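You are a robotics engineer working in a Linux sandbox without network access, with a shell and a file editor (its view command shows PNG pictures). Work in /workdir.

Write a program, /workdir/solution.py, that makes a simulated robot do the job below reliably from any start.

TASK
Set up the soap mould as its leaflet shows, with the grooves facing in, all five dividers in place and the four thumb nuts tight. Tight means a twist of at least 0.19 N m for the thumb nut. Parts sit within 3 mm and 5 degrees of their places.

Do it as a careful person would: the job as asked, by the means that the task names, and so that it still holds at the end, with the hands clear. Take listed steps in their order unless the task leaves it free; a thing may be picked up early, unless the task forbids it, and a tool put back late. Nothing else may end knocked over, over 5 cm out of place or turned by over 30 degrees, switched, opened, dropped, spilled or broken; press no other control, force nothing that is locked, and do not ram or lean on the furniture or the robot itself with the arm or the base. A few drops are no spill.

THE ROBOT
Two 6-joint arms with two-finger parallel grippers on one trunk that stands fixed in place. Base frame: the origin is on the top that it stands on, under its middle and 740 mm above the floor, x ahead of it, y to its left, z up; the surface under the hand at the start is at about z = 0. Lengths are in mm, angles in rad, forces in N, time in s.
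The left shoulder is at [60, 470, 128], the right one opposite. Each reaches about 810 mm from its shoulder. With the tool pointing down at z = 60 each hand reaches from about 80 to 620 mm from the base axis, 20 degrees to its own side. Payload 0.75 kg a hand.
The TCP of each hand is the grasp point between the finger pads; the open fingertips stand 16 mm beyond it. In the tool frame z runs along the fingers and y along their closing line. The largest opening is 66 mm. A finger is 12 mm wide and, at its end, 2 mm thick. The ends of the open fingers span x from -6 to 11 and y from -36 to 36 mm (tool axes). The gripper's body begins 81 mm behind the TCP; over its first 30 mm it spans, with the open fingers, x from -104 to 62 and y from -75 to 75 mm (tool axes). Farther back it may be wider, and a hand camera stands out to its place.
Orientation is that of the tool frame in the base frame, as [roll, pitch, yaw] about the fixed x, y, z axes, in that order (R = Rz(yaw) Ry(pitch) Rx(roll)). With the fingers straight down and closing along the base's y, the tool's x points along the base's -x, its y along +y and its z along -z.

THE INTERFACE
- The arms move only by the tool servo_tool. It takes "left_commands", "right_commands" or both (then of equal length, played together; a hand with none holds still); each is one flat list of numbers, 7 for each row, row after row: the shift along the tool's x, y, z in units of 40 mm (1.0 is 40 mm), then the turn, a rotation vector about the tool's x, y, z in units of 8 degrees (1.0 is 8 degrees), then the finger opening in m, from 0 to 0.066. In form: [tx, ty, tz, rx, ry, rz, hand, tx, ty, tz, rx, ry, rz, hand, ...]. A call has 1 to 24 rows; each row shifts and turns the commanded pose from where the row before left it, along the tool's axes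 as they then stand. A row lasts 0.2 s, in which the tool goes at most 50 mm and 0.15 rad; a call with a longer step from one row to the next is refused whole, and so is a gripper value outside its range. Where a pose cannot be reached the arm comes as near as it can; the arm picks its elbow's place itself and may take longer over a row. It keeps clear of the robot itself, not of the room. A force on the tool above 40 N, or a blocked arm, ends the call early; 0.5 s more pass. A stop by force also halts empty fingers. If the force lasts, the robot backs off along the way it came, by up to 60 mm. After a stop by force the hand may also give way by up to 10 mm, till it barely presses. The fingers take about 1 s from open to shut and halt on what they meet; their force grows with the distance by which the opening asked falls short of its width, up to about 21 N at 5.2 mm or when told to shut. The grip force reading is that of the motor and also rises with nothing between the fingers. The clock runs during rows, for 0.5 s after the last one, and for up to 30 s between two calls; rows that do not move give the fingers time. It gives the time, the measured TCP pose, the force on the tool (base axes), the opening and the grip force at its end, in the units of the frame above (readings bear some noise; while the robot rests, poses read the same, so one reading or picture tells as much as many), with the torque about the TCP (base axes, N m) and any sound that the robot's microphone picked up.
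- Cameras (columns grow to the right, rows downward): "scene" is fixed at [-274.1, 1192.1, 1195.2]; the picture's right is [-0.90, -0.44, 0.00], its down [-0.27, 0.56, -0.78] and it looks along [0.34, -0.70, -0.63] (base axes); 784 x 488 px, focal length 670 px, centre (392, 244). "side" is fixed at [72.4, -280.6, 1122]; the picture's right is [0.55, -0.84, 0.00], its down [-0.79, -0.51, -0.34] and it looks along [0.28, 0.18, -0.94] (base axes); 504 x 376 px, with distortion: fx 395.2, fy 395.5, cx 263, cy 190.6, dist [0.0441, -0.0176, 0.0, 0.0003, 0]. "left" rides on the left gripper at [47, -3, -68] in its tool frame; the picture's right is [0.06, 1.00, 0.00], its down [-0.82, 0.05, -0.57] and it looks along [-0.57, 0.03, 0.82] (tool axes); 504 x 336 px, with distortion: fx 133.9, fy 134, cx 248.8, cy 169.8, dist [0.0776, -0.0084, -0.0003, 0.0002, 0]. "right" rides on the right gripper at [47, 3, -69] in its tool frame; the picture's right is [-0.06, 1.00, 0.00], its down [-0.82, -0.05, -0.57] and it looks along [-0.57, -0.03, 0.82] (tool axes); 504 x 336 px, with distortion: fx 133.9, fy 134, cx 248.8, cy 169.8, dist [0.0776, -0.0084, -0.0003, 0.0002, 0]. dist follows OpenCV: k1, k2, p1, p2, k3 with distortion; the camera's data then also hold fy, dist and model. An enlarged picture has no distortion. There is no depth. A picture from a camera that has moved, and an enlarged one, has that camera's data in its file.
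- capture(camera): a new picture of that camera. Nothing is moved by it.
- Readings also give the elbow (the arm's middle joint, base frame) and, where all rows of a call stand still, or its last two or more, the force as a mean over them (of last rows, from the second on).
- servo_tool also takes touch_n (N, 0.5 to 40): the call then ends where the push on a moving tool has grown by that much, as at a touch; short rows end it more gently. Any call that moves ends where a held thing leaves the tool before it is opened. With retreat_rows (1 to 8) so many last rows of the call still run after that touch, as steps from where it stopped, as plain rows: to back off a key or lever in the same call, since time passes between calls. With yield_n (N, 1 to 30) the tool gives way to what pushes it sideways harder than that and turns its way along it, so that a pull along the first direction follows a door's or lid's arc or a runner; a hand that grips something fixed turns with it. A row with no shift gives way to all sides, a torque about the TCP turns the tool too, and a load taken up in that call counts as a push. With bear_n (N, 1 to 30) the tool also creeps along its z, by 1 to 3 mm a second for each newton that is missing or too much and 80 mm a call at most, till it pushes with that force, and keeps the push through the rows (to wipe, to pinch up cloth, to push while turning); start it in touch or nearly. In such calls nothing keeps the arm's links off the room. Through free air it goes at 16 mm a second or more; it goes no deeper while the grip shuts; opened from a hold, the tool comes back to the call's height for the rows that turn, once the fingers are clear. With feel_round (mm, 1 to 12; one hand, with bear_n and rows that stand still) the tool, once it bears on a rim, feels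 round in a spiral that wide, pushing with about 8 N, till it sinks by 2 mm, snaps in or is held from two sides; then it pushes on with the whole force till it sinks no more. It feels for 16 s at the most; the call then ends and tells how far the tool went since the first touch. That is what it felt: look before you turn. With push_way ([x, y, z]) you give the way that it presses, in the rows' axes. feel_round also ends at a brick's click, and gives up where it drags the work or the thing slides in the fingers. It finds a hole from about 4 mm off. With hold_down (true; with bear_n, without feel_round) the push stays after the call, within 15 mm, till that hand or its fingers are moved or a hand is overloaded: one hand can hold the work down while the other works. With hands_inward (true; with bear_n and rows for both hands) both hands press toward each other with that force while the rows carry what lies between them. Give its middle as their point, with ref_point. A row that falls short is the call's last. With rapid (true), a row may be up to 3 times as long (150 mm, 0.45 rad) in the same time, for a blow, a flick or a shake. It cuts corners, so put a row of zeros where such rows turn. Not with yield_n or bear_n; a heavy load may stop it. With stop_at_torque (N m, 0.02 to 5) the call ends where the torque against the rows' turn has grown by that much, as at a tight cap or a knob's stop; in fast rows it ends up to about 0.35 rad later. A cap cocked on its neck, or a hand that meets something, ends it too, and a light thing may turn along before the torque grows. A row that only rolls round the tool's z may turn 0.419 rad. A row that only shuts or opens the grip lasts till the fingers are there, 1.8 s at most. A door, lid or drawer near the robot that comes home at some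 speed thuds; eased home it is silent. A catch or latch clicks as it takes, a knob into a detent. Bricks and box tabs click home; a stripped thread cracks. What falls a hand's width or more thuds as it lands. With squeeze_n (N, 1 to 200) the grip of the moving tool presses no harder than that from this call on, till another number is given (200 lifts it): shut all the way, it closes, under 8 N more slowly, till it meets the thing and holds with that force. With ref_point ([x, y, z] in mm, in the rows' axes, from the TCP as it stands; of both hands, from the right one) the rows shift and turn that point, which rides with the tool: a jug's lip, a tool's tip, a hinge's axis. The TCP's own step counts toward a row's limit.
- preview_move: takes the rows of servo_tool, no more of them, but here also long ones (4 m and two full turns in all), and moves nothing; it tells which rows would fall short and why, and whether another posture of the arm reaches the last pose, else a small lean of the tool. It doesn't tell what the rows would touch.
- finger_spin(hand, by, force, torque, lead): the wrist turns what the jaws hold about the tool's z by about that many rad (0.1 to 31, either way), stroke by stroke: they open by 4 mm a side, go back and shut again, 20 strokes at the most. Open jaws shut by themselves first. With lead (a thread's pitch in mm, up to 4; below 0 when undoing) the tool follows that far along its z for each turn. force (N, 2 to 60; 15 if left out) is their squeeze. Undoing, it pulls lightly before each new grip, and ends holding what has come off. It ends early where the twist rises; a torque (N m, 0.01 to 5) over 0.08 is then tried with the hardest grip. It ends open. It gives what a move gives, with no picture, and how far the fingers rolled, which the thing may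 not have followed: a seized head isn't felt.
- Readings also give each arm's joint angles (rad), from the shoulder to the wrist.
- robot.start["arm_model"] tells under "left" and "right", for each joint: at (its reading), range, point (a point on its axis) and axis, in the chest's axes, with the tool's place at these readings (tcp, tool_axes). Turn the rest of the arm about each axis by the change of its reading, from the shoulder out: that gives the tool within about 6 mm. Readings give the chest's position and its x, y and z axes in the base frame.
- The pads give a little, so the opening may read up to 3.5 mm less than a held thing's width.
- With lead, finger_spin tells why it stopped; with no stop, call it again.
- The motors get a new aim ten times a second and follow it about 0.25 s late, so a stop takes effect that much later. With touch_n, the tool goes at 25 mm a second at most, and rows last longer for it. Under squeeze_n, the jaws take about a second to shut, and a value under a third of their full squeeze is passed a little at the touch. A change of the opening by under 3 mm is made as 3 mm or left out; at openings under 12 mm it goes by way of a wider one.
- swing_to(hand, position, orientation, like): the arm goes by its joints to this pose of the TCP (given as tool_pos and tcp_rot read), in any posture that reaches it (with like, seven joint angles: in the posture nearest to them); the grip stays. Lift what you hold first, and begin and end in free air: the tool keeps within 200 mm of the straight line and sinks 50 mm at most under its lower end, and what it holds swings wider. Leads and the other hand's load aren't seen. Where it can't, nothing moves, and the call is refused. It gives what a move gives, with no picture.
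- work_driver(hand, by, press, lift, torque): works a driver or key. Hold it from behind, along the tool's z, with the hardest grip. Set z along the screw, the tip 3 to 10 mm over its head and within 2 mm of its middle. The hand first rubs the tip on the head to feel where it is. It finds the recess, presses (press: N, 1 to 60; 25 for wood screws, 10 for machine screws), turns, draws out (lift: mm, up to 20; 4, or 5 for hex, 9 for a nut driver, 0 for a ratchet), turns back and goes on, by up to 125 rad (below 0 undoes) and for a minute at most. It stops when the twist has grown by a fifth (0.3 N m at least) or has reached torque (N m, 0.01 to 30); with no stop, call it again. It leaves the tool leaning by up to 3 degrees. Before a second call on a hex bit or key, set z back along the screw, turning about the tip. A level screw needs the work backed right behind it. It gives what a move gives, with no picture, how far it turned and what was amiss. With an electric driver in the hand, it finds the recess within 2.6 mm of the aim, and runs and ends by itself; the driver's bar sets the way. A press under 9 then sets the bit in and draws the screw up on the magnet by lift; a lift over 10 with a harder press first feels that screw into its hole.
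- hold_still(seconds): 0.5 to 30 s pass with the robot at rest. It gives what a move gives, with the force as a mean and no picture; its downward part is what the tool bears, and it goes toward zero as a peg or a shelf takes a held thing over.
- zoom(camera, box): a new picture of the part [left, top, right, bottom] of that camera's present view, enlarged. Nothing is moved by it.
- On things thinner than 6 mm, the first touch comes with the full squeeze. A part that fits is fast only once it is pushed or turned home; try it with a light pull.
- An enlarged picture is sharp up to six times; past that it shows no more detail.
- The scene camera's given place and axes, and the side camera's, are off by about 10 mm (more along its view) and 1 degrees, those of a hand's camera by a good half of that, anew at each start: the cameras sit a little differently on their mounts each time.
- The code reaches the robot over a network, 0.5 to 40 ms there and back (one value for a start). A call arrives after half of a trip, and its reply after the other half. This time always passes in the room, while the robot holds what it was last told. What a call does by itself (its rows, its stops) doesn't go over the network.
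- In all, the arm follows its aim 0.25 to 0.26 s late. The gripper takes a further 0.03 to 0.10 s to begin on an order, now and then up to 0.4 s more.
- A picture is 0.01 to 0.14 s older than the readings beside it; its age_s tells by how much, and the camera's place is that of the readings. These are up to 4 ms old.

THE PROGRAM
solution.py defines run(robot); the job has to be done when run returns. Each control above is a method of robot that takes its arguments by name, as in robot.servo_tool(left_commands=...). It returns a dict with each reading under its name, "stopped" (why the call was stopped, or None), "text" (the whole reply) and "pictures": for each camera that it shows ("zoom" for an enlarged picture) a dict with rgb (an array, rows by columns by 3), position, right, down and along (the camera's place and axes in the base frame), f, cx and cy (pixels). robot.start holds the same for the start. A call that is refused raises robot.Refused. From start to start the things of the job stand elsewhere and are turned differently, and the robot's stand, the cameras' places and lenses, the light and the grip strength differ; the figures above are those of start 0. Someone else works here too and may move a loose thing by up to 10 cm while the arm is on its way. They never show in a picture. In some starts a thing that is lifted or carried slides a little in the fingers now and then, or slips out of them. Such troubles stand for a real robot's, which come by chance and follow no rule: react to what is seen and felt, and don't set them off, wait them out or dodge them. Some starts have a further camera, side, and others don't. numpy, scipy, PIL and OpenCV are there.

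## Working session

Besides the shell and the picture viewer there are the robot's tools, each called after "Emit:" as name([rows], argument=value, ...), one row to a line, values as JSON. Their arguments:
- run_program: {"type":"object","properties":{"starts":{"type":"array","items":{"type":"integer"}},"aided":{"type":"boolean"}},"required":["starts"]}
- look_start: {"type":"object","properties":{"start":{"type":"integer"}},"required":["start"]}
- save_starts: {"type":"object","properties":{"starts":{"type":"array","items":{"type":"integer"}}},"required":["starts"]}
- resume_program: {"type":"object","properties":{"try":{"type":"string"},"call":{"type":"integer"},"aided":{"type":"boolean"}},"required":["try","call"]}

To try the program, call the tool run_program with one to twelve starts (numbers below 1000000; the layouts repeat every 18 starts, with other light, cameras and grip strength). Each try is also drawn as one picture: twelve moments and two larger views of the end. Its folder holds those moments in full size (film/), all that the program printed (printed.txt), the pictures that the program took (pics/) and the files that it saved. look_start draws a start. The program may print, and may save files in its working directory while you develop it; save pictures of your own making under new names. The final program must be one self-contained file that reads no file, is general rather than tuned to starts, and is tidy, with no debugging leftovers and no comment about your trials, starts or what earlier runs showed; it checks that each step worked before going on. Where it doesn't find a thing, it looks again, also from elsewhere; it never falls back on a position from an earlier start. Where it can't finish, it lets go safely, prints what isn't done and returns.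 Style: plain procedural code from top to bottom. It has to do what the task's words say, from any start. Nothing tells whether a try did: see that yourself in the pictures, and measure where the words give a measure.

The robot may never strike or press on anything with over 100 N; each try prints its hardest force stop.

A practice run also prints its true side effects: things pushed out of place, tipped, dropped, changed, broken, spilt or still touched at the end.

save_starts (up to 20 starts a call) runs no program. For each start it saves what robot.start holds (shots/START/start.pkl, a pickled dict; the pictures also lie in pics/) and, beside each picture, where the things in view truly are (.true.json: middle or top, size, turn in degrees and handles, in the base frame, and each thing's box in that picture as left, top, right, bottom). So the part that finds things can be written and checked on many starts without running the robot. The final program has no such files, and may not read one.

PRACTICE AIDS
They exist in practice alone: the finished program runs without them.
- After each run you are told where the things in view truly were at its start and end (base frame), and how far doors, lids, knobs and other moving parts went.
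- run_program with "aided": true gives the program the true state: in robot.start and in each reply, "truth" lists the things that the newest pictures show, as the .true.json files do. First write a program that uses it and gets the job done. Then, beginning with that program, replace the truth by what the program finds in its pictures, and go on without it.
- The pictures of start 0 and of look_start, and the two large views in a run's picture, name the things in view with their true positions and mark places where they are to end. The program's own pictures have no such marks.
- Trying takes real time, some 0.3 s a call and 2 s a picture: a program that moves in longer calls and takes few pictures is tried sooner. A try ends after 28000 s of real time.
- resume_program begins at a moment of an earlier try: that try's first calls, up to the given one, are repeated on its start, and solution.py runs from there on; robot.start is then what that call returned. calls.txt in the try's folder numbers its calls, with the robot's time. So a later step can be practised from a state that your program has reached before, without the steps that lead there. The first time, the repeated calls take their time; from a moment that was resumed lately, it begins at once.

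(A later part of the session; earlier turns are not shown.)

Emit:
run_program(starts=[1014,99991,1003,1009,1015,80,81,82,83], aided=true)

```text
start 1014: the program ran to its end; ended at 2824 s after 2401 calls; force stops 0; side effects: none; picture: runs/034_start1014/film.png
truly, at the start (base frame, mm): long mould wall middle [460.0, -5.0, 30.0], turned -90.0 degrees; short mould wall middle [303.0, -183.0, 35.0], turned -180.0 degrees; long divider middle [460.0, -305.0, 26.0], turned -90.0 degrees; clamp bar middle [425.0, 290.0, 16.0], turned -90.0 degrees; long mould wall middle [518.0, -5.0, 30.0], turned 90.0 degrees; short mould wall middle [303.0, -233.0, 35.0], turned 0.0 degrees; long divider middle [518.0, -305.0, 26.0], turned -90.0 degrees; clamp bar middle [475.0, 290.0, 16.0], turned -90.0 degrees; short divider middle [310.0, -295.0, 26.0], turned 0.0 degrees; short divider middle [310.0, -347.0, 26.0], turned 0.0 degrees; short divider middle [310.0, -399.0, 26.0], turned 0.0 degrees; mould lid middle [218.0, 284.0, 32.0], turned 59.0 degrees; thumb nut middle [552.0, 444.0, 12.0], turned 38.0 degrees; thumb nut middle [532.0, 387.0, 18.0], turned 136.0 degrees; thumb nut middle [546.0, 282.0, 18.0], turned 20.0 degrees; thumb nut middle [546.0, 176.0, 18.0], turned -150.0 degrees
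truly, at the end (base frame, mm): long mould wall middle [237.0, -5.0, 47.0], turned -90.0 degrees; short mould wall middle [313.0, -119.0, 52.0], turned 0.0 degrees; long divider middle [337.0, -5.0, 43.0], turned -90.0 degrees; clamp bar middle [238.0, -4.0, 83.0], turned 90.0 degrees; long mould wall middle [389.0, -5.0, 47.0], turned 90.0 degrees; short mould wall middle [314.0, 110.0, 52.0], turned -180.0 degrees; long divider middle [291.0, -5.0, 43.0], turned -90.0 degrees; clamp bar middle [387.0, 142.0, 16.0], turned 180.0 degrees; short divider middle [314.0, -5.0, 43.0], turned 0.0 degrees; short divider middle [314.0, -59.0, 43.0], turned 0.0 degrees; short divider middle [314.0, 49.0, 43.0], turned -180.0 degrees; mould lid middle [313.0, -5.0, 83.0], turned 90.0 degrees; thumb nut middle [552.0, 445.0, 11.0], turned 37.0 degrees; thumb nut middle [532.0, 387.0, 18.0], turned 136.0 degrees; thumb nut middle [546.0, 282.0, 18.0], turned 20.0 degrees; thumb nut middle [546.0, 176.0, 18.0], turned -150.0 degrees

start 99991: the program ran to its end; ended at 1253 s after 1069 calls; force stops 0; side effects: none; picture: runs/034_start99991/film.png
truly, at the start (base frame, mm): long mould wall middle [460.0, -5.0, 30.0], turned -90.0 degrees; short mould wall middle [303.0, -183.0, 35.0], turned -180.0 degrees; long divider middle [460.0, -305.0, 26.0], turned -90.0 degrees; clamp bar middle [425.0, 290.0, 16.0], turned -90.0 degrees; long mould wall middle [518.0, -5.0, 30.0], turned 90.0 degrees; short mould wall middle [303.0, -233.0, 35.0], turned 0.0 degrees; long divider middle [518.0, -305.0, 26.0], turned -90.0 degrees; clamp bar middle [475.0, 290.0, 16.0], turned -90.0 degrees; short divider middle [310.0, -295.0, 26.0], turned 0.0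 degrees; short divider middle [310.0, -347.0, 26.0], turned 0.0 degrees; short divider middle [310.0, -399.0, 26.0], turned 0.0 degrees; mould lid middle [218.0, 261.0, 32.0], turned 81.0 degrees; thumb nut middle [379.0, 396.0, 18.0], turned -141.0 degrees; thumb nut middle [575.0, 368.0, 11.0], turned -16.0 degrees; thumb nut middle [520.0, 323.0, 18.0], turned 71.0 degrees; thumb nut middle [518.0, 188.0, 18.0], turned -109.0 degrees
truly, at the end (base frame, mm): long mould wall middle [237.0, -5.0, 47.0], turned -90.0 degrees; short mould wall middle [313.0, 110.0, 52.0], turned -180.0 degrees; long divider middle [289.0, -4.0, 43.0], turned -90.0 degrees; clamp bar middle [425.0, 290.0, 16.0], turned -90.0 degrees; long mould wall middle [389.0, -5.0, 47.0], turned 90.0 degrees; short mould wall middle [312.0, -119.0, 52.0], turned 0.0 degrees; long divider middle [430.0, -69.0, 12.0], turned -90.0 degrees; clamp bar middle [475.0, 290.0, 16.0], turned -90.0 degrees; short divider middle [310.0, -295.0, 26.0], turned 0.0 degrees; short divider middle [310.0, -347.0, 26.0], turned 0.0 degrees; short divider middle [310.0, -399.0, 26.0], turned 0.0 degrees; mould lid middle [218.0, 261.0, 32.0], turned 81.0 degrees; thumb nut middle [379.0, 396.0, 18.0], turned -141.0 degrees; thumb nut middle [575.0, 368.0, 11.0], turned -16.0 degrees; thumb nut middle [520.0, 323.0, 18.0], turned 71.0 degrees; thumb nut middle [518.0, 188.0, 18.0], turned -109.0 degrees

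start 1003: the program ran to its end; ended at 2619 s after 2197 calls; force stops 0; side effects: none; picture: runs/034_start1003/film.png
truly, at the start (base frame, mm): long mould wall middle [465.0, -51.0, 30.0], turned 95.0 degrees; short mould wall middle [303.0, -183.0, 35.0], turned 180.0 degrees; long divider middle [460.0, -305.0, 26.0], turned -90.0 degrees; clamp bar middle [425.0, 290.0, 16.0], turned -90.0 degrees; long mould wall middle [518.0, -5.0, 30.0], turned 90.0 degrees; short mould wall middle [338.0, -249.0, 35.0], turned 7.0 degrees; long divider middle [518.0, -305.0, 26.0], turned -90.0 degrees; clamp bar middle [475.0, 290.0, 16.0], turned -90.0 degrees; short divider middle [310.0, -295.0, 26.0], turned 0.0 degrees; short divider middle [310.0, -347.0, 26.0], turned 0.0 degrees; short divider middle [310.0, -399.0, 26.0], turned 0.0 degrees; mould lid middle [269.0, 366.0, 32.0], turned 67.0 degrees; thumb nut middle [484.0, 444.0, 12.0], turned -6.0 degrees; thumb nut middle [441.0, 451.0, 11.0], turned -157.0 degrees; thumb nut middle [580.0, 353.0, 8.0], turned 146.0 degrees; thumb nut middle [530.0, 200.0, 18.0], turned -90.0 degrees
truly, at the end (base frame, mm): long mould wall middle [389.0, -6.0, 47.0], turned 90.0 degrees; short mould wall middle [313.0, -120.0, 52.0], turned 0.0 degrees; long divider middle [336.0, -5.0, 43.0], turned -90.0 degrees; clamp bar middle [428.0, 17.0, 16.0], turned -89.0 degrees; long mould wall middle [238.0, -6.0, 47.0], turned -90.0 degrees; short mould wall middle [313.0, 110.0, 52.0], turned 180.0 degrees; long divider middle [290.0, -6.0, 43.0], turned 90.0 degrees; clamp bar middle [237.0, -4.0, 83.0], turned 90.0 degrees; short divider middle [313.0, -6.0, 43.0], turned 0.0 degrees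; short divider middle [312.0, -60.0, 43.0], turned 0.0 degrees; short divider middle [312.0, 48.0, 43.0], turned 0.0 degrees; mould lid middle [312.0, -3.0, 83.0], turned 90.0 degrees; thumb nut middle [484.0, 444.0, 12.0], turned -7.0 degrees; thumb nut middle [441.0, 451.0, 11.0], turned -157.0 degrees; thumb nut middle [580.0, 353.0, 8.0], turned 146.0 degrees; thumb nut middle [530.0, 200.0, 18.0], turned -90.0 degrees

start 1009: the program ran to its end; ended at 692 s after 603 calls; force stops 0; side effects: none; picture: runs/034_start1009/film.png
truly, at the start (base frame, mm): long mould wall middle [460.0, -5.0, 30.0], turned -90.0 degrees; short mould wall middle [303.0, -183.0, 35.0], turned -180.0 degrees; long divider middle [460.0, -305.0, 26.0], turned -90.0 degrees; clamp bar middle [425.0, 290.0, 16.0], turned -90.0 degrees; long mould wall middle [518.0, -5.0, 30.0], turned 90.0 degrees; short mould wall middle [303.0, -233.0, 35.0], turned 0.0 degrees; long divider middle [518.0, -305.0, 26.0], turned -90.0 degrees; clamp bar middle [475.0, 290.0, 16.0], turned -90.0 degrees; short divider middle [310.0, -295.0, 26.0], turned 0.0 degrees; short divider middle [310.0, -347.0, 26.0], turned 0.0 degrees; short divider middle [310.0, -399.0, 26.0], turned 0.0 degrees; mould lid middle [218.0, 261.0, 32.0], turned 81.0 degrees; thumb nut middle [379.0, 396.0, 18.0], turned -141.0 degrees; thumb nut middle [575.0, 368.0, 11.0], turned -16.0 degrees; thumb nut middle [520.0, 323.0, 18.0], turned 71.0 degrees; thumb nut middle [518.0, 188.0, 18.0], turned -109.0 degrees
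truly, at the end (base frame, mm): long mould wall middle [430.0, -8.0, 18.0], turned -90.0 degrees; short mould wall middle [303.0, -183.0, 35.0], turned -180.0 degrees; long divider middle [460.0, -305.0, 26.0], turned -90.0 degrees; clamp bar middle [425.0, 290.0, 16.0], turned -90.0 degrees; long mould wall middle [389.0, -4.0, 47.0], turned 90.0 degrees; short mould wall middle [303.0, -233.0, 35.0], turned 0.0 degrees; long divider middle [518.0, -305.0, 26.0], turned -90.0 degrees; clamp bar middle [475.0, 290.0, 16.0], turned -90.0 degrees; short divider middle [310.0, -295.0, 26.0], turned 0.0 degrees; short divider middle [310.0, -347.0, 26.0], turned 0.0 degrees; short divider middle [310.0, -399.0, 26.0], turned 0.0 degrees; mould lid middle [218.0, 261.0, 32.0], turned 81.0 degrees; thumb nut middle [379.0, 396.0, 18.0], turned -141.0 degrees; thumb nut middle [575.0, 368.0, 11.0], turned -16.0 degrees; thumb nut middle [520.0, 323.0, 18.0], turned 71.0 degrees; thumb nut middle [518.0, 188.0, 18.0], turned -109.0 degrees

start 1015: the program ran to its end; ended at 999 s after 853 calls; force stops 0; side effects: none; picture: runs/034_start1015/film.png
truly, at the start (base frame, mm): long mould wall middle [460.0, -55.0, 30.0], turned -90.0 degrees; short mould wall middle [303.0, -233.0, 35.0], turned -180.0 degrees; long divider middle [460.0, -355.0, 26.0], turned -90.0 degrees; clamp bar middle [425.0, 240.0, 16.0], turned -90.0 degrees; long mould wall middle [536.0, -43.0, 30.0], turned 88.0 degrees; short mould wall middle [303.0, -283.0, 35.0], turned 0.0 degrees; long divider middle [518.0, -355.0, 26.0], turned -90.0 degrees; clamp bar middle [475.0, 240.0, 16.0], turned -90.0 degrees; short divider middle [310.0, -345.0, 26.0],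 turned 0.0 degrees; short divider middle [310.0, -397.0, 26.0], turned 0.0 degrees; short divider middle [310.0, -449.0, 26.0], turned 0.0 degrees; mould lid middle [262.0, 303.0, 32.0], turned -114.0 degrees; thumb nut middle [513.0, 292.0, 18.0], turned 26.0 degrees; thumb nut middle [302.0, 138.0, 18.0], turned 157.0 degrees; thumb nut middle [557.0, 201.0, 18.0], turned 100.0 degrees; thumb nut middle [530.0, 150.0, 18.0], turned -90.0 degrees
truly, at the end (base frame, mm): long mould wall middle [238.0, -54.0, 47.0], turned -90.0 degrees; short mould wall middle [314.0, -168.0, 52.0], turned 0.0 degrees; long divider middle [460.0, -355.0, 26.0], turned -90.0 degrees; clamp bar middle [425.0, 240.0, 16.0], turned -90.0 degrees; long mould wall middle [389.0, -54.0, 47.0], turned 90.0 degrees; short mould wall middle [291.0, -203.0, 29.0], turned 0.0 degrees; long divider middle [518.0, -355.0, 26.0], turned -90.0 degrees; clamp bar middle [475.0, 240.0, 16.0], turned -90.0 degrees; short divider middle [310.0, -345.0, 26.0], turned 0.0 degrees; short divider middle [310.0, -397.0, 26.0], turned 0.0 degrees; short divider middle [310.0, -449.0, 26.0], turned 0.0 degrees; mould lid middle [262.0, 303.0, 32.0], turned -114.0 degrees; thumb nut middle [513.0, 292.0, 18.0], turned 26.0 degrees; thumb nut middle [302.0, 138.0, 18.0], turned 157.0 degrees; thumb nut middle [557.0, 201.0, 18.0], turned 100.0 degrees; thumb nut middle [530.0, 150.0, 18.0], turned -90.0 degrees

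start 80: the program ran to its end; ended at 1215 s after 1086 calls; force stops 0; side effects: none; picture: runs/034_start80/film.png
truly, at the start (base frame, mm): long mould wall middle [460.0, -5.0, 30.0], turned -90.0 degrees; short mould wall middle [303.0, -183.0, 35.0], turned 180.0 degrees; long divider middle [460.0, -305.0, 26.0], turned -90.0 degrees; clamp bar middle [425.0, 290.0, 16.0], turned -90.0 degrees; long mould wall middle [496.0, -15.0, 30.0], turned 89.0 degrees; short mould wall middle [342.0, -255.0, 35.0], turned 2.0 degrees; long divider middle [518.0, -305.0, 26.0], turned -90.0 degrees; clamp bar middle [475.0, 290.0, 16.0], turned -90.0 degrees; short divider middle [310.0, -295.0, 26.0], turned 0.0 degrees; short divider middle [310.0, -347.0, 26.0], turned 0.0 degrees; short divider middle [310.0, -399.0, 26.0], turned 0.0 degrees; mould lid middle [259.0, 317.0, 32.0], turned -131.0 degrees; thumb nut middle [564.0, 459.0, 8.0], turned -106.0 degrees; thumb nut middle [563.0, 316.0, 18.0], turned 3.0 degrees; thumb nut middle [530.0, 260.0, 18.0], turned -90.0 degrees; thumb nut middle [538.0, 114.0, 18.0], turned -176.0 degrees
truly, at the end (base frame, mm): long mould wall middle [238.0, -6.0, 47.0], turned -90.0 degrees; short mould wall middle [313.0, 110.0, 52.0], turned -180.0 degrees; long divider middle [460.0, -305.0, 26.0], turned -90.0 degrees; clamp bar middle [425.0, 290.0, 16.0], turned -90.0 degrees; long mould wall middle [388.0, -5.0, 47.0], turned 90.0 degrees; short mould wall middle [344.0, -268.0, 23.0], turned 0.0 degrees; long divider middle [518.0, -305.0, 26.0], turned -90.0 degrees; clamp bar middle [475.0, 290.0, 16.0], turned -90.0 degrees; short divider middle [310.0, -297.0, 26.0], turned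 0.0 degrees; short divider middle [310.0, -347.0, 26.0], turned 0.0 degrees; short divider middle [310.0, -399.0, 26.0], turned 0.0 degrees; mould lid middle [259.0, 317.0, 32.0], turned -131.0 degrees; thumb nut middle [564.0, 459.0, 8.0], turned -106.0 degrees; thumb nut middle [563.0, 316.0, 18.0], turned 4.0 degrees; thumb nut middle [530.0, 260.0, 18.0], turned -90.0 degrees; thumb nut middle [538.0, 114.0, 18.0], turned -176.0 degrees

start 81: the program ran to its end; ended at 2680 s after 2309 calls; force stops 0; side effects: none; picture: runs/034_start81/film.png
truly, at the start (base frame, mm): long mould wall middle [460.0, -105.0, 30.0], turned -90.0 degrees; short mould wall middle [303.0, -283.0, 35.0], turned -180.0 degrees; long divider middle [460.0, -405.0, 26.0], turned -90.0 degrees; clamp bar middle [425.0, 190.0, 16.0], turned -90.0 degrees; long mould wall middle [518.0, -105.0, 30.0], turned 90.0 degrees; short mould wall middle [211.0, -387.0, 35.0], turned -87.0 degrees; long divider middle [518.0, -405.0, 26.0], turned -90.0 degrees; clamp bar middle [475.0, 190.0, 16.0], turned -90.0 degrees; short divider middle [310.0, -395.0, 26.0], turned 0.0 degrees; short divider middle [310.0, -447.0, 26.0], turned 0.0 degrees; short divider middle [310.0, -499.0, 26.0], turned 0.0 degrees; mould lid middle [237.0, 180.0, 32.0], turned 149.0 degrees; thumb nut middle [426.0, 345.0, 10.0], turned -22.0 degrees; thumb nut middle [557.0, 326.0, 18.0], turned 92.0 degrees; thumb nut middle [536.0, 265.0, 18.0], turned 14.0 degrees; thumb nut middle [532.0, 73.0, 18.0], turned 155.0 degrees
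truly, at the end (base frame, mm): long mould wall middle [388.0, -105.0, 47.0], turned 90.0 degrees; short mould wall middle [313.0, 9.0, 52.0], turned -180.0 degrees; long divider middle [336.0, -105.0, 43.0], turned -90.0 degrees; clamp bar middle [388.0, -105.0, 83.0], turned 90.0 degrees; long mould wall middle [237.0, -105.0, 47.0], turned -90.0 degrees; short mould wall middle [313.0, -220.0, 52.0], turned 0.0 degrees; long divider middle [290.0, -105.0, 43.0], turned -90.0 degrees; clamp bar middle [238.0, -106.0, 83.0], turned -90.0 degrees; short divider middle [313.0, -51.0, 43.0], turned 0.0 degrees; short divider middle [313.0, -105.0, 43.0], turned 0.0 degrees; short divider middle [313.0, -159.0, 43.0], turned 0.0 degrees; mould lid middle [314.0, -106.0, 83.0], turned 90.0 degrees; thumb nut middle [426.0, 345.0, 10.0], turned -22.0 degrees; thumb nut middle [557.0, 326.0, 18.0], turned 92.0 degrees; thumb nut middle [536.0, 265.0, 18.0], turned 14.0 degrees; thumb nut middle [532.0, 73.0, 18.0], turned 155.0 degrees

start 82: the program ran to its end; ended at 1366 s after 1374 calls; force stops 0; side effects: none; picture: runs/034_start82/film.png
truly, at the start (base frame, mm): long mould wall middle [460.0, -5.0, 30.0], turned -90.0 degrees; short mould wall middle [303.0, -183.0, 35.0], turned -180.0 degrees; long divider middle [460.0, -305.0, 26.0], turned -90.0 degrees; clamp bar middle [425.0, 290.0, 16.0], turned -90.0 degrees; long mould wall middle [518.0, -5.0, 30.0], turned 90.0 degrees; short mould wall middle [303.0, -233.0, 35.0], turned 0.0 degrees; long divider middle [518.0, -305.0, 26.0], turned -90.0 degrees; clamp bar middle [475.0, 290.0, 16.0], turned -90.0 degrees; short divider middle [310.0, -295.0, 26.0], turned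 0.0 degrees; short divider middle [310.0, -347.0, 26.0], turned 0.0 degrees; short divider middle [310.0, -399.0, 26.0], turned 0.0 degrees; mould lid middle [254.0, 266.0, 32.0], turned 28.0 degrees; thumb nut middle [459.0, 452.0, 13.0], turned 2.0 degrees; thumb nut middle [545.0, 379.0, 18.0], turned -141.0 degrees; thumb nut middle [564.0, 258.0, 18.0], turned 78.0 degrees; thumb nut middle [543.0, 189.0, 18.0], turned 116.0 degrees
truly, at the end (base frame, mm): long mould wall middle [237.0, -5.0, 47.0], turned -90.0 degrees; short mould wall middle [312.0, -120.0, 52.0], turned 0.0 degrees; long divider middle [289.0, -5.0, 43.0], turned -90.0 degrees; clamp bar middle [425.0, 290.0, 16.0], turned -90.0 degrees; long mould wall middle [388.0, -5.0, 47.0], turned 90.0 degrees; short mould wall middle [313.0, 109.0, 52.0], turned 180.0 degrees; long divider middle [335.0, -6.0, 43.0], turned -90.0 degrees; clamp bar middle [475.0, 290.0, 16.0], turned -90.0 degrees; short divider middle [335.0, -203.0, 35.0], turned 70.0 degrees; short divider middle [363.0, -202.0, 35.0], turned 79.0 degrees; short divider middle [313.0, -59.0, 43.0], turned 0.0 degrees; mould lid middle [254.0, 266.0, 32.0], turned 28.0 degrees; thumb nut middle [459.0, 452.0, 13.0], turned 2.0 degrees; thumb nut middle [545.0, 379.0, 18.0], turned -141.0 degrees; thumb nut middle [564.0, 258.0, 18.0], turned 78.0 degrees; thumb nut middle [543.0, 189.0, 18.0], turned 115.0 degrees

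start 83: the program ran to its end; ended at 670 s after 623 calls; force stops 0; side effects: none; picture: runs/034_start83/film.png
truly, at the start (base frame, mm): long mould wall middle [460.0, 45.0, 30.0], turned -90.0 degrees; short mould wall middle [303.0, -133.0, 35.0], turned -180.0 degrees; long divider middle [460.0, -255.0, 26.0], turned -90.0 degrees; clamp bar middle [425.0, 340.0, 16.0], turned -90.0 degrees; long mould wall middle [518.0, 45.0, 30.0], turned 90.0 degrees; short mould wall middle [351.0, -188.0, 35.0], turned 6.0 degrees; long divider middle [518.0, -255.0, 26.0], turned -90.0 degrees; clamp bar middle [475.0, 340.0, 16.0], turned -90.0 degrees; short divider middle [310.0, -245.0, 26.0], turned 0.0 degrees; short divider middle [310.0, -297.0, 26.0], turned 0.0 degrees; short divider middle [310.0, -349.0, 26.0], turned 0.0 degrees; mould lid middle [276.0, 371.0, 32.0], turned -18.0 degrees; thumb nut middle [576.0, 323.0, 10.0], turned 179.0 degrees; thumb nut middle [530.0, 370.0, 18.0], turned -90.0 degrees; thumb nut middle [551.0, 460.0, 18.0], turned -151.0 degrees; thumb nut middle [530.0, 250.0, 18.0], turned -90.0 degrees
truly, at the end (base frame, mm): long mould wall middle [440.0, 39.0, 18.0], turned -93.0 degrees; short mould wall middle [303.0, -133.0, 35.0], turned -180.0 degrees; long divider middle [460.0, -255.0, 26.0], turned -90.0 degrees; clamp bar middle [425.0, 340.0, 16.0], turned -90.0 degrees; long mould wall middle [389.0, 44.0, 47.0], turned 90.0 degrees; short mould wall middle [351.0, -188.0, 35.0], turned 6.0 degrees; long divider middle [518.0, -255.0, 26.0], turned -90.0 degrees; clamp bar middle [475.0, 340.0, 16.0], turned -90.0 degrees; short divider middle [310.0, -245.0, 26.0], turned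 0.0 degrees; short divider middle [310.0, -297.0, 26.0], turned 0.0 degrees; short divider middle [310.0, -349.0, 26.0], turned 0.0 degrees; mould lid middle [276.0, 371.0, 32.0], turned -18.0 degrees; thumb nut middle [576.0, 323.0, 10.0], turned 179.0 degrees; thumb nut middle [530.0, 370.0, 18.0], turned -90.0 degrees; thumb nut middle [551.0, 460.0, 18.0], turned -151.0 degrees; thumb nut middle [530.0, 250.0, 18.0], turned -90.0 degrees
```

```bash
cd /workdir && ls && wc -l src/*.py
```

```text
cks.txt
dev.py
explib.py
fin.sh
final.py
head.py
kin.py
kin2.py
lg.sh
main.py
main_drop.py
main_mix.py
main_noside.py
main_step.py
mk.sh
mont.py
old
pics
runs
shots
sm.sh
solution.py
src
start0
t1.py
v
vis0.py
x1.py
x2.py
x3.py
x4.py
x5.py
x6.py
x7.py
x8.py
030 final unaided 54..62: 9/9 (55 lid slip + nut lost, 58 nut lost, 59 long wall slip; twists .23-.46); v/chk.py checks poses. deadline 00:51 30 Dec
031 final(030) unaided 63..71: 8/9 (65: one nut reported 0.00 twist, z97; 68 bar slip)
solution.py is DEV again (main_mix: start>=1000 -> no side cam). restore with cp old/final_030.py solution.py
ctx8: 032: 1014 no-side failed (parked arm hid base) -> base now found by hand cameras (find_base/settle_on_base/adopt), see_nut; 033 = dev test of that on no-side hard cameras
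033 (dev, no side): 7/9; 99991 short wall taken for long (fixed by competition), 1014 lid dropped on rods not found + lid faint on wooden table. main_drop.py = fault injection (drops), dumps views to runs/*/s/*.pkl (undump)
   94 src/a_geom.py
  154 src/b_shapes.py
  212 src/c_fit.py
  325 src/d_arm.py
  146 src/e_look.py
  318 src/f_find.py
  165 src/g_plan.py
  436 src/h_hand.py
  128 src/i_main.py
  119 src/z_dev.py
 2097 total
```

```bash
cd /workdir && cat sm.sh mk.sh fin.sh && cat main_drop.py && ls runs | tail -20
```

```text
#!/bin/bash
# sm.sh RUN : events of each start
for d in /workdir/runs/$1_start*; do echo "=== ${d##*/} $(ls $d/pics | grep -c side | sed 's/^0$/noside/;s/^[0-9]*$//') $(grep END $d/log.txt) grip $(grep -m1 closed $d/log.txt | awk '{print $3}')"; grep -E "LOST|CHANGED|STOPPED|gone|COMPARE|missing \['|Not done|Twists|refused" $d/log.txt | grep -v "torque grew" | cut -c1-170; done
#!/bin/bash
cd /workdir; cat src/[a-y]_*.py src/z_dev.py "$@" > solution.py && python -c "import solution"
#!/bin/bash
cd /workdir; cat src/[a-y]_*.py | grep -v '#D$' > final.py && python -c "import final" && python v/lint.py final.py
_run,_follow=run,follow
RNG=np.random.default_rng(start_no() if '_start' in os.getcwd() else 0)
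DROPS={k:len(v) for k,v in JOB.items()};DROPS['lid']=3;DROPS['nut']=0
def follow(arm,path):
    part=arm.load
    if part and DROPS[part.kind]>=len(open_numbers(part.kind)) and DROPS[part.kind]>0 and sys._getframe(1).f_code.co_name=='travel' and sys._getframe(2).f_code.co_name=='line_up':
        DROPS[part.kind]-=1
        k=max(int(len(path)*RNG.uniform(.3,1)),1)
        drive(arm,[in_reach(arm,T) for T in path[:k]]);arm.opening=min(arm.width+8,66)
        print('   DROP',part.kind,world(part.frame)[:3,3].round())
        drive(arm,[in_reach(arm,T) for T in (path[k:]+path[-1:]*3)[:3]]);send(arm,[arm.sent]*3);set_opening(arm,0)
        return False
    return _follow(arm,path)
def set_up_mould():
    for kind in JOB:
        if kind=='nut' or not do_step(kind): return
def run(robot):
    robot=Counted(robot);DEV.oracle=True
    if start_no()>=1000: robot.start={**robot.start,'pictures':{k:v for k,v in robot.start['pictures'].items() if k!='side'}}
    try:
        if robot.start['clock']>1:
            restore(find_ck(robot.start),robot);set_up_mould();take_hands_clear();report()
        else: _run(robot)
    finally:
        print('END call',DEV.calls,'t',cell.reading['clock'],'real',round(time.time()-DEV.t0),'cpu',round(time.process_time()))
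032_start1024
032_start65
033_start1001
033_start1014
033_start345678
033_start456789
033_start45679
033_start56780
033_start7777
033_start912345
033_start99991
034_start1003
034_start1009
034_start1014
034_start1015
034_start80
034_start81
034_start82
034_start83
034_start99991
```

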